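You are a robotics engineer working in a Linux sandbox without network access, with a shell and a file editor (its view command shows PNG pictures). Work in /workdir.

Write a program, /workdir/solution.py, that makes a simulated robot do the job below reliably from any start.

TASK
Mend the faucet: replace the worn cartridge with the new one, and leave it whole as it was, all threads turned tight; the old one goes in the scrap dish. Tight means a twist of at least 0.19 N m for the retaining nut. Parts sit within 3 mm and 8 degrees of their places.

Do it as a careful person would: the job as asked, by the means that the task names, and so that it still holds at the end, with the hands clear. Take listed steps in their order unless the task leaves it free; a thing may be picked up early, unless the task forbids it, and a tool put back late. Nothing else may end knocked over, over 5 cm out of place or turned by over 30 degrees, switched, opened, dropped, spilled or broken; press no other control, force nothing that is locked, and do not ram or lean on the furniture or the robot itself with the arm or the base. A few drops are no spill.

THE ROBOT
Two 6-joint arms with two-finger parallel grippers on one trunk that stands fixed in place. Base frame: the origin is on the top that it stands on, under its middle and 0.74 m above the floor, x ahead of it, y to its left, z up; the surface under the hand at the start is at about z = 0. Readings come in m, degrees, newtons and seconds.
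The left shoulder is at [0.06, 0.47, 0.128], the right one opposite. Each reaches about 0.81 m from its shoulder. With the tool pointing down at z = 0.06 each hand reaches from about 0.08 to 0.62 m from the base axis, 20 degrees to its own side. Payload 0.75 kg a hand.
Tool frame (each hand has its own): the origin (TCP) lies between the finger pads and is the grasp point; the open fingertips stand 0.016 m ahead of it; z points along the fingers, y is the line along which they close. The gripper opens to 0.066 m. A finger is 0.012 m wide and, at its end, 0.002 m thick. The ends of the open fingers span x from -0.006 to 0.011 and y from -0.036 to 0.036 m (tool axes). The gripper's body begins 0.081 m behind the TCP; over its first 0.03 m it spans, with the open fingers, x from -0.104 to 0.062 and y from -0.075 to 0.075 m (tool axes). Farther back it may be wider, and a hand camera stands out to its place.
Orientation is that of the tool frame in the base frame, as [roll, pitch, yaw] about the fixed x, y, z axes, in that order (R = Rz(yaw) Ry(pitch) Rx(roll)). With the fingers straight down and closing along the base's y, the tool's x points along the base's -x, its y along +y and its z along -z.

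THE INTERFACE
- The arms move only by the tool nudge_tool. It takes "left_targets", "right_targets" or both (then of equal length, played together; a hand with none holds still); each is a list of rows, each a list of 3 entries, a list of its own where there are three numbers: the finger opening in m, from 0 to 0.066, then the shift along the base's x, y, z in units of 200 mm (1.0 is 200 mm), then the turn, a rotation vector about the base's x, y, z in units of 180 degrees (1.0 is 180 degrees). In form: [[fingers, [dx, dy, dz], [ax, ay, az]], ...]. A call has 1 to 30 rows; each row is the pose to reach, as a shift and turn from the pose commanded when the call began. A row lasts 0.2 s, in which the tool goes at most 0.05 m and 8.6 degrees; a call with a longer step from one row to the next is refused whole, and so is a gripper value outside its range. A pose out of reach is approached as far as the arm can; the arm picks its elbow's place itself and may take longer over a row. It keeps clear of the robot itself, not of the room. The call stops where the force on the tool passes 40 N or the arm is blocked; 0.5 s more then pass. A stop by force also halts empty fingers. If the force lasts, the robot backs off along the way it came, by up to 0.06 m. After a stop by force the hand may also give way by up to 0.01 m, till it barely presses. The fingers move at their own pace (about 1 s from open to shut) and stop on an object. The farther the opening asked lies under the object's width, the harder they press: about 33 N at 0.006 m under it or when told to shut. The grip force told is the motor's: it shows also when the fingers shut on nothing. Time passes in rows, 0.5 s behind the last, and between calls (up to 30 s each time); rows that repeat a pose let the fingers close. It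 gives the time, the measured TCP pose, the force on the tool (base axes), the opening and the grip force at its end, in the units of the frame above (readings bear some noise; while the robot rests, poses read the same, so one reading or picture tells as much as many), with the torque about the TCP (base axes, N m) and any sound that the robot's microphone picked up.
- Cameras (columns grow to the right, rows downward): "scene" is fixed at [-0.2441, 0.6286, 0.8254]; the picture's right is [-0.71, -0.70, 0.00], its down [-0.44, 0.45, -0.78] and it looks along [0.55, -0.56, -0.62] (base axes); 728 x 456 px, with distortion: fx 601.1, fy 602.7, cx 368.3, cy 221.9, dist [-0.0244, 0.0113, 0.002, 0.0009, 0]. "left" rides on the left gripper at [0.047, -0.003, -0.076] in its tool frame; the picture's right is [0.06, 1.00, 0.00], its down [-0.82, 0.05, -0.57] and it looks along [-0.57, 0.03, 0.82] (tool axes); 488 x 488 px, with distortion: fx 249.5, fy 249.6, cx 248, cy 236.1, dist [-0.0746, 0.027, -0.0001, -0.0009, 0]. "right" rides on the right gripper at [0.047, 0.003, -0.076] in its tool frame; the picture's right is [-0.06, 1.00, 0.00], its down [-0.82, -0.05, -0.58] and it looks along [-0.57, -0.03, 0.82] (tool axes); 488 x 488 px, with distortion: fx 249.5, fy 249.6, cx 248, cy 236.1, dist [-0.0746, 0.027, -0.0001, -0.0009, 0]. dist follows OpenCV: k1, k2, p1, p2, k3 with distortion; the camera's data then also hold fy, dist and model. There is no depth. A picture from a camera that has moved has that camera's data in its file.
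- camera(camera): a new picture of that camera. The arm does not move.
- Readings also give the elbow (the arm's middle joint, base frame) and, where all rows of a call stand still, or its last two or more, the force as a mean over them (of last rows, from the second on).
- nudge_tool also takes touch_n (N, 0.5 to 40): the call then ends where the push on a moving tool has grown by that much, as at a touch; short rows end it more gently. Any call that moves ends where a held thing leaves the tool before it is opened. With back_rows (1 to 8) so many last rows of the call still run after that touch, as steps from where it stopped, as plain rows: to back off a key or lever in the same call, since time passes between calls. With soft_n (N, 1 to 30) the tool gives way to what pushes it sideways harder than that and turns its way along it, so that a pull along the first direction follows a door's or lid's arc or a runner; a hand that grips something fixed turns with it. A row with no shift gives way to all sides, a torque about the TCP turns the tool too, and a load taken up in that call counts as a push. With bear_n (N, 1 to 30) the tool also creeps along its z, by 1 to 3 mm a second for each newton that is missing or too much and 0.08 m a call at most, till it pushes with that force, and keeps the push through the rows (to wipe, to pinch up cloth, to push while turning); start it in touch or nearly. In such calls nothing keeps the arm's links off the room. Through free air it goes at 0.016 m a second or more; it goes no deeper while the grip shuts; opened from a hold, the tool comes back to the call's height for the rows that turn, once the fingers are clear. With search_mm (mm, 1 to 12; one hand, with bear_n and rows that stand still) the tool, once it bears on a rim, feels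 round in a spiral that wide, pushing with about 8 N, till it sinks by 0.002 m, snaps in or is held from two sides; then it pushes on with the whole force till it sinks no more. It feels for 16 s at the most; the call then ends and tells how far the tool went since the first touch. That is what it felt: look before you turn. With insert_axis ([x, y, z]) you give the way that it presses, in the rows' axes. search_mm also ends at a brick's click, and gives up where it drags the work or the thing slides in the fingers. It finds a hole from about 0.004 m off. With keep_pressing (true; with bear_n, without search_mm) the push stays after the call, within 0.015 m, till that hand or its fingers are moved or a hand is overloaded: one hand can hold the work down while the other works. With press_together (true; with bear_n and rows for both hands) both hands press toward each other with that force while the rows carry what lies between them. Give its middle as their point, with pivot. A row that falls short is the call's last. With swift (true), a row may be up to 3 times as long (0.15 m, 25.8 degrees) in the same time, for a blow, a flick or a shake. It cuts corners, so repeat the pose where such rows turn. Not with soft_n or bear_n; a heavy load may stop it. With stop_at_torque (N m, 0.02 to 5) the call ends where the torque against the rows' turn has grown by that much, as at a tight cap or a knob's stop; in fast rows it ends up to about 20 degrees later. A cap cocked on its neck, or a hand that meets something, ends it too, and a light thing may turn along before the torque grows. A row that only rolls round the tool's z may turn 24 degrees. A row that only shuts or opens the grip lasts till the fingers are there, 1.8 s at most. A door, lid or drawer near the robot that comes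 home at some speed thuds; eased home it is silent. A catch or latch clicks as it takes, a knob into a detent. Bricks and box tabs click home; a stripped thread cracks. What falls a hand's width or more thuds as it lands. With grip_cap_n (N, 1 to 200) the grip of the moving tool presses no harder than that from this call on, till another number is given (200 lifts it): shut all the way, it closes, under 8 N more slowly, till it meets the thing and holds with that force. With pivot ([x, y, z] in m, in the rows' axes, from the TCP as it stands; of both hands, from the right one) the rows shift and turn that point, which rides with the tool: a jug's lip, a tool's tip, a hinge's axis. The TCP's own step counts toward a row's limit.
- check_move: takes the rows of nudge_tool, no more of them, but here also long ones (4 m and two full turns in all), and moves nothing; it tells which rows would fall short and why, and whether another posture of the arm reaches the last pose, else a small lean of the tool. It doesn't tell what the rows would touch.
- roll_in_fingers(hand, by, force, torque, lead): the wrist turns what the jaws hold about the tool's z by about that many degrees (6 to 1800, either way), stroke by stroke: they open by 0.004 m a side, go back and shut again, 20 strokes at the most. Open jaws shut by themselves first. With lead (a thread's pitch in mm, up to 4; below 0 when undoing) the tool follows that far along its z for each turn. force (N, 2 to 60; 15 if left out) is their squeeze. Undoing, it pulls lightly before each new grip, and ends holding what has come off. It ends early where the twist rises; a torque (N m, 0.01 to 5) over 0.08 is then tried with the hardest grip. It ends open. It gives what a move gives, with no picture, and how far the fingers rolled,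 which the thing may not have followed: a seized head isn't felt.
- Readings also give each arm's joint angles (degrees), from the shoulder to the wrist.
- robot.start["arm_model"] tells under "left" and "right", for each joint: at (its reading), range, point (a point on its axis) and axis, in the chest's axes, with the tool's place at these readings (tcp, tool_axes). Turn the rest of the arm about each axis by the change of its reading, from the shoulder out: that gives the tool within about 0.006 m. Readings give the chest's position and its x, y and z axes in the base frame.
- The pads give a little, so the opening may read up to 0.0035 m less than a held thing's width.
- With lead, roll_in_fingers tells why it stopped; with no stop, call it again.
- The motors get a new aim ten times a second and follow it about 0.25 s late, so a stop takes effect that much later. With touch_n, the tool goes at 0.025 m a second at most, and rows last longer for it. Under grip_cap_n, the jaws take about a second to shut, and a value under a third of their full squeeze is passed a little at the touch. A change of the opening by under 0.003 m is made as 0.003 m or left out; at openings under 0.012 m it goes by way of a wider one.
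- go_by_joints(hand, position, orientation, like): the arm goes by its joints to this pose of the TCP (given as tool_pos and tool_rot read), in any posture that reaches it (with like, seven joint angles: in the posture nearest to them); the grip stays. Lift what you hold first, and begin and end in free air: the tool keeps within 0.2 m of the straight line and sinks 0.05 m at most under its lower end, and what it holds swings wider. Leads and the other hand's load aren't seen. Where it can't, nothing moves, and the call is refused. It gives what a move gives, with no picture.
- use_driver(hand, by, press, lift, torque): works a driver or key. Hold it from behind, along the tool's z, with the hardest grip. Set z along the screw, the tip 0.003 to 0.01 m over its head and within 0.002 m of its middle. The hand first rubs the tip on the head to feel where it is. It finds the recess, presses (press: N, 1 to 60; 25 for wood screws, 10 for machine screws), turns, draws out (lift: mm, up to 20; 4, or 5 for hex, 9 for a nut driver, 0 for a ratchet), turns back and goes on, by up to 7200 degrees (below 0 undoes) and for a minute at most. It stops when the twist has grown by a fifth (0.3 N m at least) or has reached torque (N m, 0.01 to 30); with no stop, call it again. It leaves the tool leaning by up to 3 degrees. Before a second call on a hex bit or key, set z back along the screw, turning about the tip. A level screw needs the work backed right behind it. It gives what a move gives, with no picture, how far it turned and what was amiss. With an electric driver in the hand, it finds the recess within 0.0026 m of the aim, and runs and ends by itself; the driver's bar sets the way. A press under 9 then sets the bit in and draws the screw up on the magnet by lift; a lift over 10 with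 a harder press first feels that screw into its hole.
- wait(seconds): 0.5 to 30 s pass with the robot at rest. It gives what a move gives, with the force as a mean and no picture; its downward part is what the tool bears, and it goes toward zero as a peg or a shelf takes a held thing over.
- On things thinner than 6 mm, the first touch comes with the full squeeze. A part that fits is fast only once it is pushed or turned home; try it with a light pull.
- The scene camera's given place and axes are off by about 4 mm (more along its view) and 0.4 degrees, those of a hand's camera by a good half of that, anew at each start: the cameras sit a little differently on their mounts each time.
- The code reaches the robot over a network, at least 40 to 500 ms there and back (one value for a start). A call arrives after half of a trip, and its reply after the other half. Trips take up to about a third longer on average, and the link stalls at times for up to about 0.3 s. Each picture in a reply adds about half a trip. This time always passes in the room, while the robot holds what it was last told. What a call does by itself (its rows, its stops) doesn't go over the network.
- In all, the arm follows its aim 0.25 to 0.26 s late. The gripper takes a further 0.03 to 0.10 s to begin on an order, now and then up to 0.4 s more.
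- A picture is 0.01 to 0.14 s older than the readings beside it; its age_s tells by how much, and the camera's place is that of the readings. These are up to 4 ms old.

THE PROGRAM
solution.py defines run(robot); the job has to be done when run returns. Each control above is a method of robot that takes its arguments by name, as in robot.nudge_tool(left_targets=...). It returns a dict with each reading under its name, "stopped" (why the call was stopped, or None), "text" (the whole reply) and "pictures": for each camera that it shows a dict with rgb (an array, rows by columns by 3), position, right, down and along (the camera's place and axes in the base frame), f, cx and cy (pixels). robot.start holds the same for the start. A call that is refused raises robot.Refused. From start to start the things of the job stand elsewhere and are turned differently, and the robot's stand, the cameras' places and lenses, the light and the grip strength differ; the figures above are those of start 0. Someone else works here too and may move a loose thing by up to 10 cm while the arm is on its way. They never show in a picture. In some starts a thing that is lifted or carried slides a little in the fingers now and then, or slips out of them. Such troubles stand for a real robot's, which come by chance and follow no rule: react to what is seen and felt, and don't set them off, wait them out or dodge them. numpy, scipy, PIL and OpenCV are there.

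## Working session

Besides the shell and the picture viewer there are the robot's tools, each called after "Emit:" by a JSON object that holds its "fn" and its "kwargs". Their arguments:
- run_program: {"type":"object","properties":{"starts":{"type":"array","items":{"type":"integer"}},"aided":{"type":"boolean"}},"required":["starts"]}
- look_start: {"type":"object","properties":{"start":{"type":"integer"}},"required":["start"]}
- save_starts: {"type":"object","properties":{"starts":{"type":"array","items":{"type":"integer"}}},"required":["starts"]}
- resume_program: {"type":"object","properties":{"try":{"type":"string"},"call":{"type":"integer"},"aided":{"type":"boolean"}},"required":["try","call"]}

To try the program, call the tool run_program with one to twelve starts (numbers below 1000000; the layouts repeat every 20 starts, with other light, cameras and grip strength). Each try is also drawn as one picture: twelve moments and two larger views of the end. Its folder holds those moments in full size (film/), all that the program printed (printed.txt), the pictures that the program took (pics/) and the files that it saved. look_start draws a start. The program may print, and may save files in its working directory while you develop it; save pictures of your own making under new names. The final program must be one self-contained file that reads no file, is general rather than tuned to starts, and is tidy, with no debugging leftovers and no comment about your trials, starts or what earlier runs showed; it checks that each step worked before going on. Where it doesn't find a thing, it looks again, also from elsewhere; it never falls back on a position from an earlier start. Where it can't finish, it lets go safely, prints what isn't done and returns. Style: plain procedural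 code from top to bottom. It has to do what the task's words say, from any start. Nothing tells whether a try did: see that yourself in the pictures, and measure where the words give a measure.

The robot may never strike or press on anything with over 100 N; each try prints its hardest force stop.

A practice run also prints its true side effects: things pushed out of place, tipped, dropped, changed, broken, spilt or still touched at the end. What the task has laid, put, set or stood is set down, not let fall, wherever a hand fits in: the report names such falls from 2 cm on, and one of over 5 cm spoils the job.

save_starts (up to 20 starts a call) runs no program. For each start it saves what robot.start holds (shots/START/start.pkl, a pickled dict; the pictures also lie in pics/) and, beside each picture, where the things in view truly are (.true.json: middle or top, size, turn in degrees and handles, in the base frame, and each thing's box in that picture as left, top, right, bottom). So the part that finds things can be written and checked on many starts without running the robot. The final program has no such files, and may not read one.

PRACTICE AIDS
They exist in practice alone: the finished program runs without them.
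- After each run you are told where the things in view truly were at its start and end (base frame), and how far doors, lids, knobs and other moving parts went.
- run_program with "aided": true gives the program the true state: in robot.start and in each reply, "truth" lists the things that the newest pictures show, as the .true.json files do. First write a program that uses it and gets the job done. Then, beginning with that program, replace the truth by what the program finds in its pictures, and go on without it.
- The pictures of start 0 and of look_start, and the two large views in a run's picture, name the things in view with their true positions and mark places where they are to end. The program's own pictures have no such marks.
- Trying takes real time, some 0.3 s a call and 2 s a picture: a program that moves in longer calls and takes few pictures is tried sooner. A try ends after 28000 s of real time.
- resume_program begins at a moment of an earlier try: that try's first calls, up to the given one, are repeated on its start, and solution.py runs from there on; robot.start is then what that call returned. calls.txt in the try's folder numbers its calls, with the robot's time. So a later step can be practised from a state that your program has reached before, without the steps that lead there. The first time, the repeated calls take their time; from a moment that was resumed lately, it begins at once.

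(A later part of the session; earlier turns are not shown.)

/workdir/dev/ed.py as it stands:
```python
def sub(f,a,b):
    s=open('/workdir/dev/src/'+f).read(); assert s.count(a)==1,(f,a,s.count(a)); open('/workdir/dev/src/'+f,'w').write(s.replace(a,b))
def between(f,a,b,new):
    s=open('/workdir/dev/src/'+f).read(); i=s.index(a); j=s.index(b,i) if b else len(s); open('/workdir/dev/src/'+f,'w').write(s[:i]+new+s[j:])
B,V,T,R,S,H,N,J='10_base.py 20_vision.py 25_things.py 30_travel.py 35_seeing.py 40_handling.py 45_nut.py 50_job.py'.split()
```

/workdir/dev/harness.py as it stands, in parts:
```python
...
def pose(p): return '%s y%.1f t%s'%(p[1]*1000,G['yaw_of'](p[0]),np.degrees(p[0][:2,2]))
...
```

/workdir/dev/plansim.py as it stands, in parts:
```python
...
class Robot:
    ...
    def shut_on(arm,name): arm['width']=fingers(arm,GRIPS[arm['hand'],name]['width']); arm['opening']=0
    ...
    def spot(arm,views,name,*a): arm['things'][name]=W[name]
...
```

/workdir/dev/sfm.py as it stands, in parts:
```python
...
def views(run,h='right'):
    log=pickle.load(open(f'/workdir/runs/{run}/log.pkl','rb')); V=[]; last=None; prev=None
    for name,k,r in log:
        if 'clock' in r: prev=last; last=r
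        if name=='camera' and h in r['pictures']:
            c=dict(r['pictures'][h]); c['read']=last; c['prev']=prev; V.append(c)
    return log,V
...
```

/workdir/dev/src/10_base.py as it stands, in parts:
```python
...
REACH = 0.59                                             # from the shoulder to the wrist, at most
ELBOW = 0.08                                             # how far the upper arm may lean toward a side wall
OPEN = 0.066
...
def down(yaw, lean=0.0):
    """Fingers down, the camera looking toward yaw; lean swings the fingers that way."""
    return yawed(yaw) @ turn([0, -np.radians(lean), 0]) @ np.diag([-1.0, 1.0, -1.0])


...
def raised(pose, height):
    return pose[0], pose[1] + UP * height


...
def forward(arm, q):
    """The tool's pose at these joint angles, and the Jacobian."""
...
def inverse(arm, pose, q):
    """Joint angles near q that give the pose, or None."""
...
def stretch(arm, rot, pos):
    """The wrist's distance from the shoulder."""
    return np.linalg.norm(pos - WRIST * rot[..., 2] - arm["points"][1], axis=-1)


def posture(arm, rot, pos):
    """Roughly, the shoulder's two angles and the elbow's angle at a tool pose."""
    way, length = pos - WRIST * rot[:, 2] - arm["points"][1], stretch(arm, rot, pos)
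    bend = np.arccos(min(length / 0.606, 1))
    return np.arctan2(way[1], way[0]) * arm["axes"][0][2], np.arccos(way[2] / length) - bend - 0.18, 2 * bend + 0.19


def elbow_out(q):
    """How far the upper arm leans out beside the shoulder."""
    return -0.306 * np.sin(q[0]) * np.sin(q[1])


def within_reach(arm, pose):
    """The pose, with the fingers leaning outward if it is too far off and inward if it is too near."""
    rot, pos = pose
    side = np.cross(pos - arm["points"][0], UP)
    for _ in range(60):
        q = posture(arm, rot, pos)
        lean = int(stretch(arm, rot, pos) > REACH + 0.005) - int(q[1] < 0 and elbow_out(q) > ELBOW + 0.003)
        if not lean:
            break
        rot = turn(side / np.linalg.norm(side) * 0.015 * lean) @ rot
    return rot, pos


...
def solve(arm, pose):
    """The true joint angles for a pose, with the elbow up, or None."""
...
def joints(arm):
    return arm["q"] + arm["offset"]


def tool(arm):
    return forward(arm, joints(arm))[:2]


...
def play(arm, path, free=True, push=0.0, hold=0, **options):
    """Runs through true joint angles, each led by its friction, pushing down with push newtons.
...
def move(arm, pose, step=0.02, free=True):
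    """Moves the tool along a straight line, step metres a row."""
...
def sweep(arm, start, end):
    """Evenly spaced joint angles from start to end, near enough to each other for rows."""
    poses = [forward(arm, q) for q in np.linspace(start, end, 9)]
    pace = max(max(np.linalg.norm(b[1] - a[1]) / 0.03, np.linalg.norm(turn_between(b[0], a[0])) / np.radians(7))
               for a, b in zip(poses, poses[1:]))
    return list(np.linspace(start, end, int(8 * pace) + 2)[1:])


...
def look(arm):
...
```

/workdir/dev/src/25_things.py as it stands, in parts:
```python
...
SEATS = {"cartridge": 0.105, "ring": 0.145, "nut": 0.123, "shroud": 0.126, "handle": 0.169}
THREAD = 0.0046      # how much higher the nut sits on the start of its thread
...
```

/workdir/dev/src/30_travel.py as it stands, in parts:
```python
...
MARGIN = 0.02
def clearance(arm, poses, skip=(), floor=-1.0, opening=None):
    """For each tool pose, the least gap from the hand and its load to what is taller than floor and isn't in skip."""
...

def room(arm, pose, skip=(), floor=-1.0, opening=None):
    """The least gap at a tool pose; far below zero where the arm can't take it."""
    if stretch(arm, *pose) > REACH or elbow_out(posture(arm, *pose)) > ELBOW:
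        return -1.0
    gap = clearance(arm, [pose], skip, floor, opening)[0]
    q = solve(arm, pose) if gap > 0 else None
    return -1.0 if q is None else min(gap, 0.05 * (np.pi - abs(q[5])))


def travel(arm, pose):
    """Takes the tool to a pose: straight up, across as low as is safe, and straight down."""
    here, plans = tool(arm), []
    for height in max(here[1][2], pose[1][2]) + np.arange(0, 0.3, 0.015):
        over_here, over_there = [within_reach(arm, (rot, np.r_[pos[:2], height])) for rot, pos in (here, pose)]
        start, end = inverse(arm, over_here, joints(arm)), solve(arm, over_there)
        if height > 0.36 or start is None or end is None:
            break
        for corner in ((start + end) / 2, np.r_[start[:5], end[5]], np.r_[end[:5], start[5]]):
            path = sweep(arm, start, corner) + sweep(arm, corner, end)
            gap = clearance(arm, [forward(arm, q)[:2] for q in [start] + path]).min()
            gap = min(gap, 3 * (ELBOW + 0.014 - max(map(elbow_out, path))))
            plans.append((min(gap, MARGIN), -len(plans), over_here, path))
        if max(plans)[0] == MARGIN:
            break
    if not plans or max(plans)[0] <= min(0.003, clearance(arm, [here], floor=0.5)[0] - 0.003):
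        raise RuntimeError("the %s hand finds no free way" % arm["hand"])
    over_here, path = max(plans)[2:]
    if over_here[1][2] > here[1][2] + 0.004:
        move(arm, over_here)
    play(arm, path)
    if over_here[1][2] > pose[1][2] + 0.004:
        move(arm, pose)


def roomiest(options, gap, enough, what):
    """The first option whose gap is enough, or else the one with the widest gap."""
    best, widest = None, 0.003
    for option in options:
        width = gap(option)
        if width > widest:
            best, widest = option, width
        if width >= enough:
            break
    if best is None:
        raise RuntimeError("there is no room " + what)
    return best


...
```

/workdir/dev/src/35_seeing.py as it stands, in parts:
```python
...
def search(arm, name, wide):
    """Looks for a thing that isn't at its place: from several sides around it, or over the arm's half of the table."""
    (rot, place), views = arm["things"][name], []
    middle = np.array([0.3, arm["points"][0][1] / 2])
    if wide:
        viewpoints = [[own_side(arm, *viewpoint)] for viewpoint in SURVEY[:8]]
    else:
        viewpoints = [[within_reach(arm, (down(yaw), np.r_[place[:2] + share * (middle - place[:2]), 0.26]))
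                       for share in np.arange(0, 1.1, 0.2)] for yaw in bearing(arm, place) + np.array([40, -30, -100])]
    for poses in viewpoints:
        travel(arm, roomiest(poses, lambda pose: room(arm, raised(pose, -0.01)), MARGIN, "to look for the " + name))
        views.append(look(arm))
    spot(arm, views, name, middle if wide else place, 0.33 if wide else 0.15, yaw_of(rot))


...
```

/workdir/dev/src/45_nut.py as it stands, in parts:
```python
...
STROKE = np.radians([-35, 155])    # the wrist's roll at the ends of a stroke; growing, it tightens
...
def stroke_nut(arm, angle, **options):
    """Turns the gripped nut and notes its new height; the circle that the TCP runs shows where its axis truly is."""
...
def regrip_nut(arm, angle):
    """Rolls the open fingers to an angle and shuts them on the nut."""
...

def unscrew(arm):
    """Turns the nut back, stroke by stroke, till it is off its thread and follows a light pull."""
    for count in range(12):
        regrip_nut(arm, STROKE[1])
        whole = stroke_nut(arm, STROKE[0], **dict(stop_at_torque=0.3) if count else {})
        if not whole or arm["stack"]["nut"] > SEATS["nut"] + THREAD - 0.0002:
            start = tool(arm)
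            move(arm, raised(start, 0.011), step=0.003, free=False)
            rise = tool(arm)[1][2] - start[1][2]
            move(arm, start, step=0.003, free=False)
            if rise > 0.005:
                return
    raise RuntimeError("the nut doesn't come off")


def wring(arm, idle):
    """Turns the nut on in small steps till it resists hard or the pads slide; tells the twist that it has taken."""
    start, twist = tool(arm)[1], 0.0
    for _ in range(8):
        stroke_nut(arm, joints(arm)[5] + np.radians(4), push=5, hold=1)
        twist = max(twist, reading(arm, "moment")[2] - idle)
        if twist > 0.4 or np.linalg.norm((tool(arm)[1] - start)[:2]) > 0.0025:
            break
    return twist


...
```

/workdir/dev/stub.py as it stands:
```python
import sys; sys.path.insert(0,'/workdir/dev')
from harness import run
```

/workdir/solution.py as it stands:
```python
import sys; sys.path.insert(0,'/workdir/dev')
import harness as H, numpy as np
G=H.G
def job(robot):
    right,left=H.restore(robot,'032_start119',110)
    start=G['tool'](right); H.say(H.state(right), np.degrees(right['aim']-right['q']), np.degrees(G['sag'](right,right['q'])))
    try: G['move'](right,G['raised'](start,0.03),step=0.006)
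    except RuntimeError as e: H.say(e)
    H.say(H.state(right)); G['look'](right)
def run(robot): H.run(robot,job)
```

View /workdir/v/a.png

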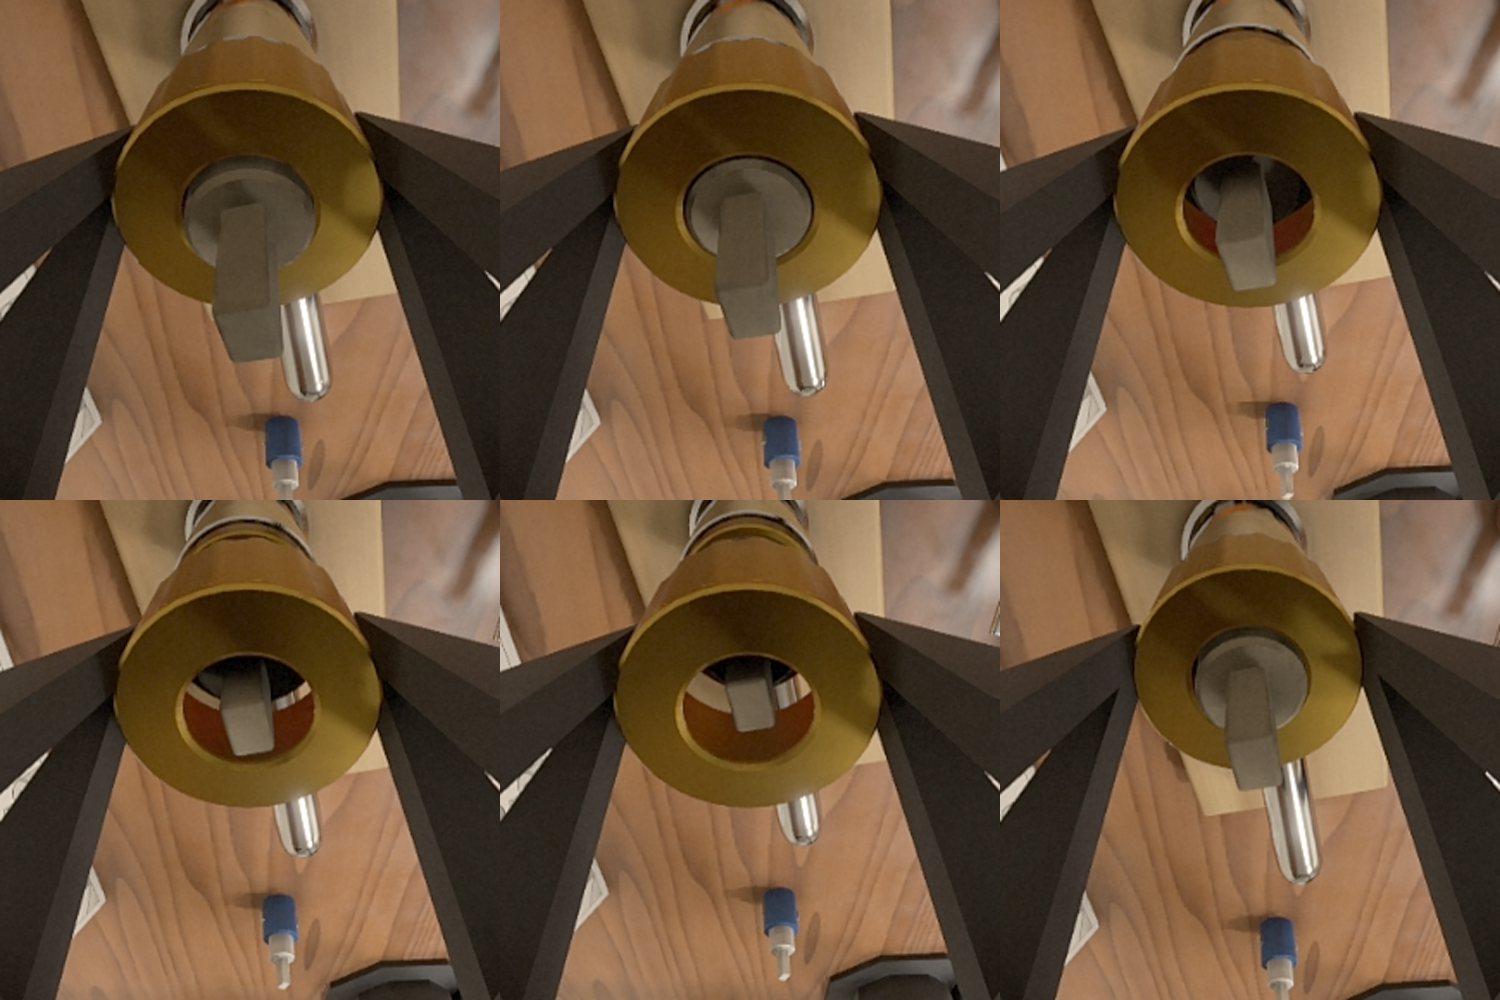

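```bash
cd /workdir; for s in 116 119; do echo == $s; awk '/unscrew/{n++} n==3' runs/032_start$s/log.txt | grep -v "fit#" | cut -c1-170 | head -26; done; echo; grep -B12 -A14 "Mishap: the cartridge doesn" runs/032_start115/log.txt | cut -c1-220;  grep "set_down\|F " runs/032_start115/log.txt | cut -c1-120
```

```text
== 116
 173    unscrew() right
 175     fingers(0.066) -> 0.066 [202.8 -94.6 149.8] y-136.2 t[-0.4 -0.1] F[ 0.6  0.3 -0.5] Mz -0.04 w 66.0
 181     settle([202.7 -93.8 149.6] y93.9 t[0. 0.]) ->  [202.7 -94.8 149.1] y93.8 t[ 0.1 -0.9] F[-0.4 -1.6 -2.8] Mz 0.07 w 66.0
 182     fingers(0) -> 0.0498 [203.  -94.5 149.3] y93.6 t[ 0.  -0.7] F[ 1.3  0.  -0.7] Mz -0.03 w 49.8
 183         T retaining nut [0.198, -0.092, 0.145] 68.0 2 [0.127, 0.162]
 183     roll(-0.6109) -> True [203.  -95.6 149.6] y-76.0 t[-2.1  0.4] F[-2.5 -8.6 -0.1] Mz -0.11 w 49.7
 184         T retaining nut [0.197, -0.091, 0.152] 68.0 4 [0.133, 0.17]
 185         T retaining nut [0.196, -0.09, 0.147] 68.0 3 [0.129, 0.166]
 186    fingers(0) -> 0.0497 [202.2 -93.4 151.9] y-75.9 t[-4.   1.5] F[1.1 1.4 5. ] Mz 0.09 w 49.7
 188        T pressure ring [0.198, -0.092, 0.149] -134.0 0 [0.145, 0.153]
 188        H retaining nut below TCP 5.2 tilt 6 z 0.206 w 49.7 
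 188    lift_clear(faucet) ->  [202.6 -89.5 230.2] y-75.7 t[-6.2  2.1] F[-4.1 -9.4 -5.8] Mz 0.10 w 49.7
 188   park() right
 188    set_down([ 420.  -340.    -1.9] y139.8 t[0. 0.]) right
 190         H retaining nut below TCP 2.2 tilt 4 z 0.221 w 49.7 SLID
 191     travel([ 419.4 -340.2   51.2] y-160.1 t[1.  4.1]) ->  [ 416.2 -340.    53.3] y-159.8 t[1.3 4.7] F[ 0.9 -0.8  1.9] Mz -0.10 w 49.7
 195     lower([ 420.  -340.    -1.9] y139.8 t[0. 0.], 0.003) -> -0.001419 [ 418.3 -340.1   19.8] y-160.1 t[1.5 4.4] F[0.3 2.5 5.9] Mz -0.07 w 49.7
 197         T retaining nut [0.418, -0.333, 0.017] -16.0 0 [0.0, 0.033]
 197     fingers(0.066) -> 0.0657 [ 418.4 -339.8   19.9] y-160.1 t[1.6 4.6] F[ 5.3  2.  -0.5] Mz -0.06 w 65.7
 198     lift_clear(nut) ->  [ 418.7 -340.    68.6] y-160.5 t[1.9 4.7] F[-0.1 -1.  -4.6] Mz 0.08 w 65.7
 199       SIGHT nut  1 True 1.26
 199  take_off(ring) right
 199   pick(ring) right
 201    travel([202.9 -95.1 226. ] y-136.0 t[0. 0.]) ->  [204.4 -94.3 226.3] y-136.0 t[0.8 0.4] F[-2.  -8.1 -4.6] Mz 0.15 w 59.7
 202      SIGHT faucet ['ring'] 1 True 0.92
 205      SIGHT faucet ['ring'] 2 True 0.85
== 119
 162    unscrew() right
 164     fingers(0.066) -> 0.0659 [ 257.  -153.4  150.6] y-76.0 t[0.2 0.1] F[2.5 3.5 1.2] Mz -0.08 w 65.9
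 171     settle([ 256.7 -153.3  149.3] y83.2 t[0. 0.]) ->  [ 257.2 -154.1  149.9] y83.6 t[ 0.5 -0.2] F[ 0.  -0.1 -2.1] Mz 0.03 w 65.9
 172     fingers(0) -> 0.0505 [ 257.2 -153.7  149.9] y83.5 t[ 0.5 -0. ] F[-0.9 -1.7  0.1] Mz -0.08 w 50.5
 173         T pressure ring [0.263, -0.158, 0.15] -74.0 3 [0.144, 0.155]
 173         T retaining nut [0.263, -0.158, 0.146] -110.0 4 [0.127, 0.165]
 173         T worn cartridge [0.263, -0.158, 0.148] -76.0 3 [0.105, 0.191]
 173     roll(-0.6109) -> True [ 256.8 -153.5  152. ] y-86.5 t[-1.2  4. ] F[-3.1 -4.  -2.3] Mz -0.05 w 50.5
 174         T pressure ring [0.263, -0.156, 0.149] -74.0 0 [0.145, 0.153]
 174         T retaining nut [0.262, -0.157, 0.156] -110.0 8 [0.134, 0.177]
 174         T worn cartridge [0.264, -0.156, 0.147] -76.0 0 [0.105, 0.189]
 175         T retaining nut [0.265, -0.155, 0.152] -110.0 8 [0.13, 0.173]
 176    fingers(0) -> 0.0505 [ 258.8 -151.1  156.9] y-86.7 t[-2.8  7.8] F[ 0.3 -0.9 -0.2] Mz 0.05 w 50.5
 178        T pressure ring [0.264, -0.156, 0.162] -76.0 18 [0.151, 0.172]
 178        H retaining nut below TCP 5.7 tilt 12 z 0.207 w 50.5 
 178    lift_clear(faucet) ->  [ 258.8 -150.1  236.7] y-86.7 t[-4.7 10.8] F[-4.7 -6.7 -6.9] Mz 0.05 w 50.5
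 178   park() right
 178    set_down([ 420.  -300.    -0.9] y-144.3 t[0. 0.]) right
 180     travel([ 421.3 -300.1   56.4] y-154.7 t[6.2 5.5]) ->  [ 418.4 -296.8   58.4] y-154.7 t[7.1 7.1] F[1.4 1.3 2.1] Mz -0.03 w 50.5
 184     lower([ 420.  -300.    -0.9] y-144.3 t[0. 0.], 0.003) -> 0.0005072 [ 423.  -298.9   26.9] y-154.8 t[7.1 6.1] F[-1.1 -0.4  3.8] Mz -0.01 w 50.5
 186         T retaining nut [0.427, -0.304, 0.017] -178.0 0 [0.0, 0.033]
 186     fingers(0.066) -> 0.0655 [ 422.7 -298.8   26.4] y-154.9 t[7.2 6.1] F[ 8.   3.8 -2.8] Mz -0.03 w 65.5
 187     lift_clear(nut) ->  [ 420.4 -299.7   68.4] y-154.9 t[7.4 6.3] F[-0.8  0.1 -5. ] Mz 0.01 w 65.5
 188       SIGHT nut  1 True 1.39
 188  take_off(ring) right
 188   pick(ring) right

 229      fit#43 v[48] 128 0.69 [207.3  56.   -0.5] y-97.9 t[0. 0.] d [-0.5  0.1  0. ] 0.0
 230        H new cartridge below TCP 43.2 tilt 1 z 0.031 w 7.2 
 230    lift_clear(table) ->  [208.5  57.6 116.2] y-98.0 t[0.3 0.4] F[ -4.9 -16.3  -4.2] Mz 0.05 w 7.2
 230   mount() right
 232    travel([152.7 -95.3 237.1] y-97.0 t[0.3 0.5]) ->  [150.6 -91.4 234.8] y-97.3 t[0.3 0.6] F[ 3.4 10.5  3. ] Mz 0.07 w 7.2
 233      fit#44 v[49] 48 0.66 [ 146.5 -129.2   -0. ] y-97.2 t[0. 0.] d [-0.4  7.5  0. ] -0.2
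 233      fit#45 v[49] 96 1.16 [ 145.8 -137.1   -0. ] y-97.2 t[0. 0.] d [-1.2 -0.3  0. ] 0.0
 233      SIGHT faucet [] 1 True 1.16
 233      fit#46 v[49] 128 0.70 [149.2 -93.2 147.8] y-97.3 t[-0.  -0.1] d [-0.5 -0.3 -0.9] -0.0
 237    settle([ 147.2 -135.   219.9] y-97.2 t[0.3 0.5], 0.0005) ->  [ 147.1 -135.4  220. ] y-97.1 t[0.3 0.5] F[-0.3 -1.9 -2.3] Mz -0.02 w 7.2
 238      ENTRY cartridge v50 true off [0.4 0.7] est [0.4 0.1] inhand [ 3.   1.5 86.9] dyaw 0.0 tilt 1 z 135.0 est 133.0
 240    lower([ 145.8 -137.1  105. ] y-97.2 t[0. 0.], 0.005) -> 0.02022 [ 147.6 -134.1  212.2] y-97.2 t[0.3 0.7] F[ 0.4  1.2 12.7] Mz 0.11 w 7.2
 240  !! Mishap: the cartridge doesn't go onto its seat.
 240  recover(cartridge) right
 240   free_hand() right
 241    lift_clear(faucet) ->  [ 147.9 -133.4  243.6] y-97.0 t[0.3 0.8] F[-2.7 -7.7 -5.8] Mz 0.00 w 7.2
 241    park() right
 241     set_down([ 260.  -200.     1.8] y-126.5 t[0. 0.]) right
 243      travel([ 262.2 -198.9  118.8] y-126.5 t[0.5 0.3]) ->  [ 263.3 -198.4  120.1] y-126.4 t[0.5 0.3] F[-0.6  0.5  2.5] Mz -0.06 w 7.2
 247      lower([ 260.  -200.     1.8] y-126.5 t[0. 0.], 0.003) -> -0.004481 [ 262.6 -198.9   84.3] y-126.6 t[0.7 0.4] F[0.7 0.5 2.6] Mz 0.03 w 7.2
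 249      fingers(0.04) -> 0.04 [ 263.1 -199.1   84.4] y-126.7 t[0.7 0.4] F[-0.7 -3.1 -1.7] Mz 0.03 w 40.0
 250      lift_clear(cartridge) ->  [ 263.7 -199.2  123.3] y-126.9 t[0.7 0.2] F[ 1.1 -0.3 -5.5] Mz -0.07 w 40.0
 251        fit#47 v[51] 128 0.94 [ 261.4 -200.1    1.8] y-126.6 t[0. 0.] d [ 0.7 -0.3  0. ] -0.1
 251        SIGHT cartridge  1 True 0.94
 251  put_on(cartridge) right
 251   pick(cartridge) right
 252    travel([ 261.4 -200.1  123.8] y-126.6 t[0. 0.]) ->  [ 262.2 -199.5  123.4] y-126.7 t[0.4 0.1] F[3.6 5.1 0.4] Mz -0.04 w 40.0
  32    set_down([ 320.  -360.     1.8] y143.7 t[0. 0.]) right
  52    set_down([ 300.  -440.     1.8] y-112.6 t[0. 0.]) right
 118    set_down([ 100.  -280.     1.8] y-67.9 t[0. 0.]) right
 138    set_down([ 400.  -440.     1.8] y125.1 t[0. 0.]) right
 161   set_down([ 202.6 -308.5    5.8] y-131.4 t[0. 0.], dish) right
 205    set_down([200.   60.   -0.7] y-96.6 t[0. 0.]) left
 241     set_down([ 260.  -200.     1.8] y-126.5 t[0. 0.]) right
 367    F faucet body [0.145, -0.083, 0.065] -96.0 0 [0.0, 0.129]
 367    F new cartridge [0.14, -0.133, 0.147] -96.0 0 [0.105, 0.189]
 367    F chrome shroud [0.3, -0.434, 0.017] -112.0 0 [0.0, 0.034]
 367    F faucet handle [0.339, -0.371, 0.019] 144.0 0 [0.0, 0.039]
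 367    F worn cartridge [0.199, -0.304, 0.046] -130.0 0 [0.004, 0.088]
 367    F scrap dish [0.199, -0.302, 0.014] -109.0 0 [0.0, 0.028]
 367    F faucet leaflet [0.396, -0.037, 0.133] -87.0 0 [0.0, 0.265]
 367    F retaining nut [0.098, -0.277, 0.017] -7.0 0 [0.0, 0.033]
 367    F pressure ring [0.14, -0.133, 0.149] -89.0 0 [0.145, 0.153]
```

```bash
cd /workdir/dev; python - <<'E'
from ed import *
between(N,'def unscrew','def wring','''def unscrew(arm):
    """Turns the nut back, stroke by stroke, till it is off its thread and follows a light pull."""
    blocked = False
    for _ in range(12):
        if blocked or arm["stack"]["nut"] > SEATS["nut"] + THREAD - 0.0002:
            shut_on(arm, "nut")
            start = tool(arm)
            move(arm, raised(start, 0.011), step=0.003, free=False)
            rise = tool(arm)[1][2] - start[1][2]
            if rise > 0.005:
                arm["stack"]["nut"] += rise
                return
            move(arm, start, step=0.003, free=False)
        regrip_nut(arm, STROKE[1])
        blocked = not stroke_nut(arm, STROKE[0], **dict(stop_at_torque=0.3) if arm["stack"]["nut"] > SEATS["nut"] else {})
    raise RuntimeError("the nut doesn't come off")


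''')
between(R,'def room(','def roomiest','''def room(arm, pose, skip=(), floor=-1.0, opening=None):
    """The least gap at a tool pose; below zero where the arm can't take it."""
    gap = min(clearance(arm, [pose], skip, floor, opening)[0], 2 * (ELBOW - elbow_out(posture(arm, *pose))))
    q = solve(arm, pose) if gap > 0 and stretch(arm, *pose) < REACH else None
    return -1.0 if q is None else min(gap, 0.05 * (np.pi - abs(q[5])))


def route(arm, pose):
    """The lowest safe way across to over a pose, as the tool pose to rise to and joint angles, or None."""
    here, plans = tool(arm), []
    for height in max(here[1][2], pose[1][2]) + np.arange(0, 0.3, 0.015):
        over_here, over_there = [within_reach(arm, (rot, np.r_[pos[:2], height])) for rot, pos in (here, pose)]
        start, end = inverse(arm, over_here, joints(arm)), solve(arm, over_there)
        if height > 0.36 or start is None or end is None:
            break
        for corner in ((start + end) / 2, np.r_[start[:5], end[5]], np.r_[end[:5], start[5]]):
            path = sweep(arm, start, corner) + sweep(arm, corner, end)
            gap = clearance(arm, [forward(arm, q)[:2] for q in [start] + path]).min()
            plans.append((min(gap, 3 * (ELBOW + 0.009 - max(map(elbow_out, path))), MARGIN), -len(plans), over_here, path))
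        if max(plans)[0] == MARGIN:
            break
    if plans and max(plans)[0] > min(0.003, clearance(arm, [here], floor=0.5)[0] - 0.003):
        return max(plans)[2:]


def travel(arm, pose):
    """Takes the tool to a pose: straight up, across, and straight down."""
    over_here, path = route(arm, pose) or (None, None)
    if not path:
        raise RuntimeError("the %s hand finds no free way" % arm["hand"])
    if over_here[1][2] > tool(arm)[1][2] + 0.004:
        move(arm, over_here)
    play(arm, path)
    if over_here[1][2] > pose[1][2] + 0.004:
        move(arm, pose)


''')
sub(B,'ELBOW = 0.08     ','ELBOW = 0.085    ')
sub(B,'elbow_out(q) > ELBOW + 0.003)','elbow_out(q) > ELBOW)')
sub(S,'''        travel(arm, roomiest(poses, lambda pose: room(arm, raised(pose, -0.01)), MARGIN, "to look for the " + name))
        views.append(look(arm))
''','''        pose = next((pose for pose in poses if room(arm, pose) > MARGIN and route(arm, pose)), None)
        if pose:
            travel(arm, pose)
            views.append(look(arm))
''')
sub(S,'''    spot(arm, views, name, middle if wide''','''    spot(arm, views or [look(arm)], name, middle if wide''')
E
cd ..; grep -c "doesn't go onto" runs/0{28,29,30,31,32}*/log.txt | grep -v ":0"; grep -h SIGHT runs/03[12]*/log.txt | awk '{k=$3; if ($4 ~ /\[/) k=k $4; print k, $NF, $(NF-1)}' | sort -k1,1 -k2,2n | awk '{a[$1]=a[$1]" "$2 ($3=="False"?"!":""); } END{for(k in a) print k, substr(a[k],1,70)}' | sort
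python - <<'E'
import glob,re,numpy as np
for f in sorted(glob.glob('runs/0[23]*/log.txt')):
    last={}
    for l in open(f):
        m=re.match(r' *(\d+) +T (.*?) \[(.*?)\] (\S+) (\S+)',l)
        if m and m[2] in('faucet body','scrap dish','faucet leaflet'):
            p=np.array(eval(m[3]))
            if m[2] not in last or np.linalg.norm(p-last[m[2]])>0.008: print(f[5:17],l.strip()[:90])
            last[m[2]]=p
E
```

```text
runs/032_start115/log.txt:1
cartridge  0.64 0.69 0.69 0.69 0.73 0.74 0.77 0.77 0.78 0.78 0.80 0.80 0.80 0.81
dish  0.79 0.91 0.91 0.91 0.92 0.99 1.02 1.03 1.09 1.11 1.13 1.15 1.22 1.26
faucet['cartridge']  0.56 0.56 0.57 0.58 0.59 0.60 0.60 0.61 0.64 0.68 0.68 0.68 0.70 0.71
faucet['handle']  0.89 0.96 0.97 1.07 1.07 1.08 1.08 1.09 1.10 1.11 1.11 1.13 1.14 1.15
faucet['nut']  0.80 0.82 0.82 0.86 0.87 0.87 0.88 0.90 0.92 0.95 0.98 0.99 0.99 1.00
faucet['ring']  0.40 0.56 0.60 0.75 0.80 0.81 0.82 0.83 0.83 0.84 0.84 0.85 0.85 0.86
faucet['shroud']  0.72 0.74 0.75 0.83 0.85 0.91 0.91 0.92 0.92 0.94 0.94 0.94 0.95 0.96
faucet[]  1.03 1.08 1.13 1.15 1.16 1.16 1.19 1.25
handle  0.85 0.90 0.92 0.94 0.96 0.96 0.99 1.02 1.12 1.13 1.13 1.15 1.18 1.19
nut  0.14! 1.12 1.15 1.17 1.21 1.23 1.23 1.24 1.25 1.26 1.30 1.33 1.34 1.3
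ring  0.80 0.86 1.01 1.08 1.10 1.13 1.13 1.15 1.18 1.19 1.25 1.26 1.27 1.28
shroud  0.77 0.89 0.99 1.03 1.04 1.06 1.08 1.08 1.08 1.10 1.11 1.12 1.13 1.15
026_start1/l 131       T faucet body [0.199, -0.095, 0.065] -46.0 0 [0.0, 0.129]
026_start10/ 109       T faucet body [0.213, -0.062, 0.065] -59.0 0 [0.0, 0.129]
026_start11/ 119       T faucet body [0.206, -0.076, 0.065] -50.0 0 [0.0, 0.129]
026_start5/l 121       T faucet body [0.199, -0.074, 0.065] -69.0 0 [0.0, 0.129]
026_start6/l 291       T faucet body [0.162, -0.037, 0.065] -103.0 0 [0.0, 0.129]
026_start8/l 128       T faucet body [0.204, -0.013, 0.065] -115.0 0 [0.0, 0.129]
026_start9/l 115       T faucet body [0.175, -0.065, 0.065] -108.0 0 [0.0, 0.129]
028_start104 317       T faucet body [0.22, 0.043, 0.073] -163.0 9 [-0.001, 0.147]
028_start104 320       T faucet body [0.223, 0.033, 0.065] -164.0 0 [0.0, 0.129]
028_start109 127       T faucet body [0.175, -0.064, 0.065] -108.0 0 [0.0, 0.129]
028_start110 121       T faucet body [0.213, -0.062, 0.065] -59.0 0 [0.0, 0.129]
029_start104 132       T faucet body [0.224, 0.026, 0.065] -161.0 0 [0.0, 0.129]
029_start104 302       T faucet body [0.22, 0.041, 0.073] -162.0 9 [-0.001, 0.147]
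029_start104 303       T faucet body [0.214, 0.042, 0.065] -169.0 0 [0.0, 0.13]
029_start111 130       T faucet body [0.206, -0.076, 0.065] -50.0 0 [0.0, 0.129]
029_start111 338       T faucet body [0.202, -0.088, 0.069] -54.0 5 [-0.001, 0.139]
029_start111 341       T faucet body [0.225, -0.078, 0.078] -57.0 17 [-0.002, 0.159]
029_start111 342       T faucet body [0.232, -0.074, 0.082] -57.0 23 [-0.003, 0.167]
029_start111 344       T faucet body [0.218, -0.083, 0.074] -57.0 10 [-0.001, 0.149]
029_start111 348      T faucet body [0.208, -0.09, 0.065] -57.0 0 [0.0, 0.129]
030_start104 307      T faucet body [0.223, 0.028, 0.065] -161.0 0 [0.0, 0.13]
031_start111 115        T faucet body [0.206, -0.076, 0.065] -50.0 0 [0.0, 0.129]
032_start115 118        T faucet body [0.145, -0.083, 0.065] -96.0 0 [0.0, 0.129]
032_start116 125        T faucet body [0.22, -0.061, 0.065] -138.0 0 [0.0, 0.129]
032_start116 153         T faucet body [0.233, -0.056, 0.065] -135.0 0 [0.0, 0.129]
032_start119 111        T faucet body [0.252, -0.106, 0.065] -79.0 0 [0.0, 0.129]
032_start119 143         T faucet body [0.259, -0.106, 0.07] -77.0 6 [-0.001, 0.141]
034_start119 111      T faucet body [0.251, -0.098, 0.065] -80.0 0 [0.0, 0.129]
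```

```bash
cd /workdir; grep -n "SIGHT.*False" runs/03[12]*/log.txt; grep -B4 "SIGHT faucet \['ring'\] . True 0.[456]" runs/03[12]*/log.txt | cut -c1-200; f=$(grep -l "SIGHT.*False" runs/03[12]*/log.txt); grep -B12 -A25 "SIGHT.*False" $f | cut -c1-190
```

```text
runs/031_start111/log.txt:245: 286      SIGHT nut  1 False 0.14
runs/031_start108/log.txt- 274   fingers(0.06) -> 0.0603 [181.8 -57.9 162.3] y-144.9 t[-0.1  0.4] F[ 1.   3.2 -0.3] Mz 0.06 w 60.3
runs/031_start108/log.txt- 275   lift_clear(faucet) ->  [181.4 -59.  228.4] y-145.1 t[-0.   0.6] F[-2.9 -8.9 -4.1] Mz 0.01 w 60.3
runs/031_start108/log.txt- 276     fit#55 v[57] 48 0.93 [183.4 -55.5  -0.4] y-114.9 t[0. 0.] d [0.2 0.  0. ] 0.0
runs/031_start108/log.txt- 276     fit#56 v[57] 136 0.77 [183.2 -55.8  -0.4] y-114.9 t[0. 0.] d [-0.1 -0.3  0. ] -0.0
runs/031_start108/log.txt: 276     SIGHT faucet ['ring'] 1 True 0.60
--
runs/032_start119/log.txt- 188   pick(ring) right
runs/032_start119/log.txt- 190    travel([ 257.  -153.6  225.7] y-76.2 t[0. 0.]) ->  [ 259.9 -156.2  227.8] y-77.2 t[-0.8 -0.7] F[-5.2 -6.7 -5.5] Mz -0.12 w 59.5
runs/032_start119/log.txt- 191      fit#36 v[35] 48 1.44 [ 258.  -153.7   -1.3] y-76.1 t[0. 0.] d [ 1.  -0.1  0. ] 0.1
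runs/032_start119/log.txt- 191      fit#37 v[35] 136 0.48 [ 255.7 -150.1   -1.3] y-76.1 t[0. 0.] d [-1.4  3.5  0. ] 0.0
runs/032_start119/log.txt: 191      SIGHT faucet ['ring'] 1 True 0.56
runs/032_start119/log.txt- 194      fit#38 v[35, 36] 48 1.19 [ 257.4 -152.3   -1.3] y-76.2 t[0. 0.] d [ 1.8 -2.2  0. ] -0.1
runs/032_start119/log.txt- 194      fit#39 v[35, 36] 136 0.40 [ 255.9 -150.3   -0.3] y-76.2 t[0. 0.] d [ 0.2 -0.2  1. ] 0.0
runs/032_start119/log.txt: 194      SIGHT faucet ['ring'] 2 True 0.40
 274      ENTRY ring v56 true off [0.4 0.6] est [0.3 0.1] inhand [-1.9  1.4 17.9] dyaw 14.0 tilt 0 z 170.0 est 170.3
 279    lower([ 239.3 -112.   145.4] y-48.7 t[0. 0.], 0.005) -> 0.0002434 [ 241.8 -111.6  163.5] y-48.9 t[0.5 0.2] F[ 3.5  4.4 12.7] Mz -0.01 w 37.2
 281   fingers(0.06) -> 0.0605 [ 240.6 -111.5  163.7] y-48.7 t[0.3 0.4] F[ 0.3  0.3 -0.3] Mz -0.06 w 60.5
 282   lift_clear(faucet) ->  [ 239.2 -111.5  226. ] y-48.2 t[-0.   0.2] F[-4.2 -8.2 -4.6] Mz -0.01 w 60.5
 283     fit#55 v[57] 48 1.34 [ 241.1 -112.     0.4] y-49.2 t[0. 0.] d [ 1.8 -0.   0. ] -0.5
 283     fit#56 v[57] 136 0.96 [ 239.4 -111.6    0.4] y-49.2 t[0. 0.] d [0.2 0.4 0. ] -0.0
 283     SIGHT faucet ['ring'] 1 True 0.84
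 283  put_on(nut) right
 283   pick(nut) right
 285        T retaining nut [0.172, -0.238, 0.017] 24.0 0 [0.0, 0.033]
 285    travel([ 219.9 -261.    72.3] y-63.7 t[0. 0.]) ->  [ 219.7 -261.    72. ] y-64.1 t[-0.1  0.4] F[1.1 1.9 2.6] Mz -0.07 w 66.0
 286      fit#57 v[58] 80 0.14 [ 218.1 -262.5    1.3] y-33.7 t[0. 0.] d [-1.8 -1.5  0. ] -0.0
 286      SIGHT nut  1 False 0.14
 286    search(nut) right
 288     travel([ 219.9 -261.   260. ] y-87.4 t[0. 0.]) ->  [ 219.9 -261.3  259.1] y-87.1 t[-0.1 -0.5] F[-3.2 -5.  -5.4] Mz 0.06 w 66.0
 290     travel([ 219.9 -261.   260. ] y-157.4 t[0. 0.]) ->  [ 220.7 -261.4  260.9] y-157.4 t[0.3 0.3] F[3.  4.  2.6] Mz 0.09 w 66.0
 292     travel([ 219.9 -261.   260. ] y132.6 t[0. 0.]) ->  [ 219.  -260.8  260.7] y132.8 t[-0.5 -0.2] F[-3.3 -4.8 -5.4] Mz 0.09 w 66.0
 293       scan#58 v[59, 60, 61] 40 1.52 [ 174.9 -236.4    1.3] y-33.7 t[0. 0.] 0.4s
 296    travel([ 174.9 -236.4   72.3] y-153.7 t[0. 0.]) ->  [ 176.  -236.5   72.1] y-154.2 t[-0.3  0.1] F[0.  0.3 3.1] Mz -0.03 w 66.0
 297      fit#59 v[62] 80 1.23 [ 175.  -236.2    1.3] y-33.7 t[0. 0.] d [0.  0.2 0. ] -0.0
 297      SIGHT nut  1 True 1.23
 300      fit#60 v[62, 63] 80 1.25 [ 175.1 -236.1    0.9] y-33.7 t[0. 0.] d [ 0.2  0.1 -0.4] -0.0
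 300      SIGHT nut  2 True 1.25
 304    settle([ 175.1 -236.1   23.9] y-153.7 t[0. 0.]) ->  [ 175.8 -236.3   24.1] y-153.4 t[-0.  -0.4] F[ 0.7  0.7 -2.8] Mz -0.09 w 66.0
 305    fingers(0) -> 0.0502 [ 175.3 -236.6   24.2] y-153.6 t[-0.1 -0.5] F[-1.5 -0.6 -0.5] Mz -0.05 w 50.2
 306      fit#61 v[64] 80 1.22 [ 174.9 -235.6    0.9] y-33.7 t[0. 0.] d [-0.3  0.4  0. ] -0.0
 307        H retaining nut below TCP 7.2 tilt 0 z 0.028 w 50.2 
 307    lift_clear(table) ->  [ 174.7 -237.6   52.2] y-153.5 t[-0.2 -0.6] F[-0.1 -0.5 -7.8] Mz -0.03 w 50.2
 307   mount() right
 309    travel([ 278.9 -105.   234.7] y-169.1 t[-0.2 -0.5]) ->  [ 277.6 -106.9  235.2] y-169.1 t[-0.1 -0.7] F[ -6.2 -10.6  -7. ] Mz 0.10 w 50.2
 310      fit#62 v[65] 48 0.79 [ 240.9 -111.2    0.4] y-49.2 t[0. 0.] d [1.4 0.3 0. ] 0.0
 310      fit#63 v[65] 136 1.32 [ 240.  -110.8    0.4] y-49.2 t[0. 0.] d [0.5 0.8 0. ] -0.0
 310      SIGHT faucet ['ring'] 1 True 1.22
 310      fit#64 v[65] 80 1.22 [ 278.9 -105.8  211.2] y-49.2 t[-0.1  0.3] d [ 1.4  0.2 -0.7] -0.0
 314    settle([ 238.7 -112.   182.1] y-169.1 t[-0.2 -0.5], 0.0005) ->  [ 238.6 -112.4  183. ] y-169.3 t[-0.3 -0.6] F[ 1.2  1.  -2.2] Mz 0.03 w 50.2
 315      ENTRY nut v66 true off [ 1.2 -0.5] est [ 0.3 -0.4] inhand [-1.6  1.1 24.1] dyaw 58.0 tilt 0 z 158.0 est 158.6
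 320    lower([ 240.  -110.8  128. ] y-49.2 t[0. 0.], 0.005) -> -4.392e-06 [ 240.4 -111.5  152. ] y-169.2 t[0.  0.1] F[ 3.8  3.  12.5] Mz 0.12 w 50.2
 320   tighten() right
```

```bash
cd /workdir/dev; (python plansim.py 0 1 | grep -v " worst [23]"); cp stub.py ../solution.py
```

```text
9 0  worst 18 to hand the cartridge over 11s
15 0  worst 11 for the ring 11s
```

Emit:
{"fn": "run_program", "kwargs": {"starts": [115,119,120,121,122,123], "aided": true}}

```text
start 115: the program ran to its end; ended at 856 s after 455 calls; force stops 0; side effects: none; picture: runs/035_start115/film.png
truly, at the start (base frame, m): faucet body middle [0.145, -0.081, 0.065], turned -96.0 degrees; new cartridge middle [0.172, 0.2, 0.042], turned -95.0 degrees; chrome shroud middle [0.14, -0.131, 0.143], turned -96.0 degrees; faucet handle middle [0.143, -0.102, 0.189], turned -96.0 degrees; worn cartridge middle [0.14, -0.131, 0.147], turned -96.0 degrees; scrap dish top [0.199, -0.302, 0.004], turned -109.0 degrees; scrap dish middle [0.199, -0.302, 0.014], turned -109.0 degrees; faucet leaflet middle [0.396, -0.037, 0.133], turned -87.0 degrees
truly, at the end (base frame, m): faucet body middle [0.145, -0.081, 0.065], turned -96.0 degrees; new cartridge middle [0.14, -0.131, 0.147], turned -96.0 degrees; chrome shroud middle [0.14, -0.132, 0.143], turned -83.0 degrees; retaining nut middle [0.14, -0.131, 0.14], turned -35.0 degrees; faucet handle middle [0.143, -0.102, 0.189], turned -97.0 degrees; worn cartridge middle [0.205, -0.29, 0.046], turned -129.0 degrees; scrap dish top [0.199, -0.302, 0.004], turned -109.0 degrees; scrap dish middle [0.199, -0.302, 0.014], turned -109.0 degrees; faucet leaflet middle [0.396, -0.037, 0.133], turned -87.0 degrees
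Mishap: the shroud slipped in the fingers.
The faucet is mended.
calls 455 real 965 s

start 119: the program ran to its end; ended at 737 s after 425 calls; force stops 0; side effects: none; picture: runs/035_start119/film.png
truly, at the start (base frame, m): faucet body middle [0.253, -0.096, 0.065], turned -79.0 degrees; new cartridge middle [0.236, 0.227, 0.042], turned -114.0 degrees; chrome shroud middle [0.263, -0.145, 0.143], turned -79.0 degrees; faucet handle middle [0.257, -0.117, 0.189], turned -79.0 degrees; worn cartridge middle [0.263, -0.145, 0.147], turned -79.0 degrees; scrap dish top [0.297, -0.342, 0.004], turned -88.0 degrees; scrap dish middle [0.297, -0.342, 0.014], turned -88.0 degrees
truly, at the end (base frame, m): faucet body middle [0.253, -0.096, 0.065], turned -79.0 degrees; new cartridge middle [0.263, -0.145, 0.147], turned -78.0 degrees; chrome shroud middle [0.262, -0.146, 0.143], turned -78.0 degrees; faucet handle middle [0.257, -0.117, 0.189], turned -78.0 degrees; worn cartridge middle [0.298, -0.345, 0.046], turned -152.0 degrees; scrap dish top [0.298, -0.342, 0.004], turned -88.0 degrees; scrap dish middle [0.298, -0.342, 0.014], turned -88.0 degrees
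The faucet is mended.
calls 425 real 776 s

start 120: the program ran to its end; ended at 772 s after 457 calls; force stops 0; side effects: none; picture: runs/035_start120/film.png
truly, at the start (base frame, m): faucet body middle [0.183, -0.034, 0.065], turned -61.0 degrees; new cartridge middle [0.241, 0.24, 0.042], turned -70.0 degrees; chrome shroud middle [0.207, -0.078, 0.143], turned -61.0 degrees; faucet handle middle [0.193, -0.053, 0.189], turned -61.0 degrees; worn cartridge middle [0.207, -0.078, 0.147], turned -61.0 degrees; scrap dish top [0.297, -0.31, 0.004], turned -111.0 degrees; scrap dish middle [0.297, -0.31, 0.014], turned -111.0 degrees
truly, at the end (base frame, m): faucet body middle [0.183, -0.034, 0.065], turned -61.0 degrees; new cartridge middle [0.207, -0.078, 0.147], turned -61.0 degrees; chrome shroud middle [0.207, -0.079, 0.143], turned -62.0 degrees; retaining nut middle [0.207, -0.078, 0.14], turned -4.0 degrees; faucet handle middle [0.193, -0.053, 0.189], turned -61.0 degrees; worn cartridge middle [0.297, -0.312, 0.046], turned -147.0 degrees; scrap dish top [0.297, -0.31, 0.004], turned -111.0 degrees; scrap dish middle [0.297, -0.31, 0.014], turned -111.0 degrees
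Mishap: the cartridge slipped in the fingers.
The faucet is mended.
calls 457 real 826 s

start 121: the program ran to its end; ended at 776 s after 418 calls; force stops 0; side effects: none; picture: runs/035_start121/film.png
truly, at the start (base frame, m): faucet body middle [0.2, -0.093, 0.065], turned -45.0 degrees; new cartridge middle [0.275, 0.202, 0.042], turned -104.0 degrees; chrome shroud middle [0.236, -0.128, 0.143], turned -45.0 degrees; faucet handle middle [0.215, -0.108, 0.189], turned -45.0 degrees; worn cartridge middle [0.236, -0.128, 0.147], turned -45.0 degrees; scrap dish top [0.263, -0.327, 0.004], turned -77.0 degrees; scrap dish middle [0.263, -0.327, 0.014], turned -77.0 degrees
truly, at the end (base frame, m): faucet body middle [0.2, -0.093, 0.065], turned -45.0 degrees; new cartridge middle [0.236, -0.128, 0.147], turned -44.0 degrees; pressure ring middle [0.237, -0.128, 0.149], turned -45.0 degrees; chrome shroud middle [0.236, -0.129, 0.143], turned -44.0 degrees; retaining nut middle [0.236, -0.128, 0.14], turned 14.0 degrees; faucet handle middle [0.215, -0.108, 0.189], turned -44.0 degrees; worn cartridge middle [0.264, -0.329, 0.046], turned -143.0 degrees; scrap dish top [0.263, -0.327, 0.004], turned -77.0 degrees; scrap dish middle [0.263, -0.327, 0.014], turned -77.0 degrees
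The faucet is mended.
calls 418 real 904 s

start 122: the program ran to its end; ended at 748 s after 437 calls; force stops 0; side effects: none; picture: runs/035_start122/film.png
truly, at the start (base frame, m): faucet body middle [0.144, -0.015, 0.065], turned -83.0 degrees; new cartridge middle [0.242, 0.255, 0.042], turned -90.0 degrees; chrome shroud middle [0.15, -0.064, 0.143], turned -83.0 degrees; faucet handle middle [0.147, -0.036, 0.189], turned -83.0 degrees; worn cartridge middle [0.15, -0.064, 0.147], turned -83.0 degrees; scrap dish top [0.259, -0.313, 0.004], turned -73.0 degrees; scrap dish middle [0.259, -0.313, 0.014], turned -73.0 degrees
truly, at the end (base frame, m): faucet body middle [0.144, -0.015, 0.065], turned -83.0 degrees; new cartridge middle [0.15, -0.064, 0.147], turned -84.0 degrees; pressure ring middle [0.15, -0.064, 0.149], turned -73.0 degrees; chrome shroud middle [0.15, -0.065, 0.143], turned -83.0 degrees; faucet handle middle [0.147, -0.036, 0.189], turned -85.0 degrees; worn cartridge middle [0.26, -0.315, 0.046], turned -142.0 degrees; scrap dish top [0.259, -0.313, 0.004], turned -73.0 degrees; scrap dish middle [0.259, -0.313, 0.014], turned -73.0 degrees
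The faucet is mended.
calls 437 real 861 s

start 123: the program ran to its end; ended at 735 s after 458 calls; force stops 0; side effects: none; picture: runs/035_start123/film.png
truly, at the start (base frame, m): faucet body middle [0.236, 0.026, 0.065], turned -69.0 degrees; new cartridge middle [0.349, 0.214, 0.042], turned -100.0 degrees; chrome shroud middle [0.253, -0.021, 0.143], turned -69.0 degrees; faucet handle middle [0.243, 0.006, 0.189], turned -69.0 degrees; scrap dish top [0.358, -0.317, 0.004], turned -75.0 degrees; scrap dish middle [0.358, -0.317, 0.014], turned -75.0 degrees; faucet leaflet middle [0.6, -0.022, 0.133], turned -91.0 degrees
truly, at the end (base frame, m): faucet body middle [0.236, 0.026, 0.065], turned -69.0 degrees; new cartridge middle [0.253, -0.021, 0.147], turned -69.0 degrees; chrome shroud middle [0.253, -0.021, 0.143], turned -69.0 degrees; retaining nut middle [0.253, -0.021, 0.14], turned -32.0 degrees; faucet handle middle [0.244, 0.006, 0.189], turned -70.0 degrees; worn cartridge middle [0.362, -0.319, 0.046], turned -153.0 degrees; scrap dish top [0.358, -0.317, 0.004], turned -75.0 degrees; scrap dish middle [0.358, -0.317, 0.014], turned -75.0 degrees
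The faucet is mended.
calls 458 real 848 s
```

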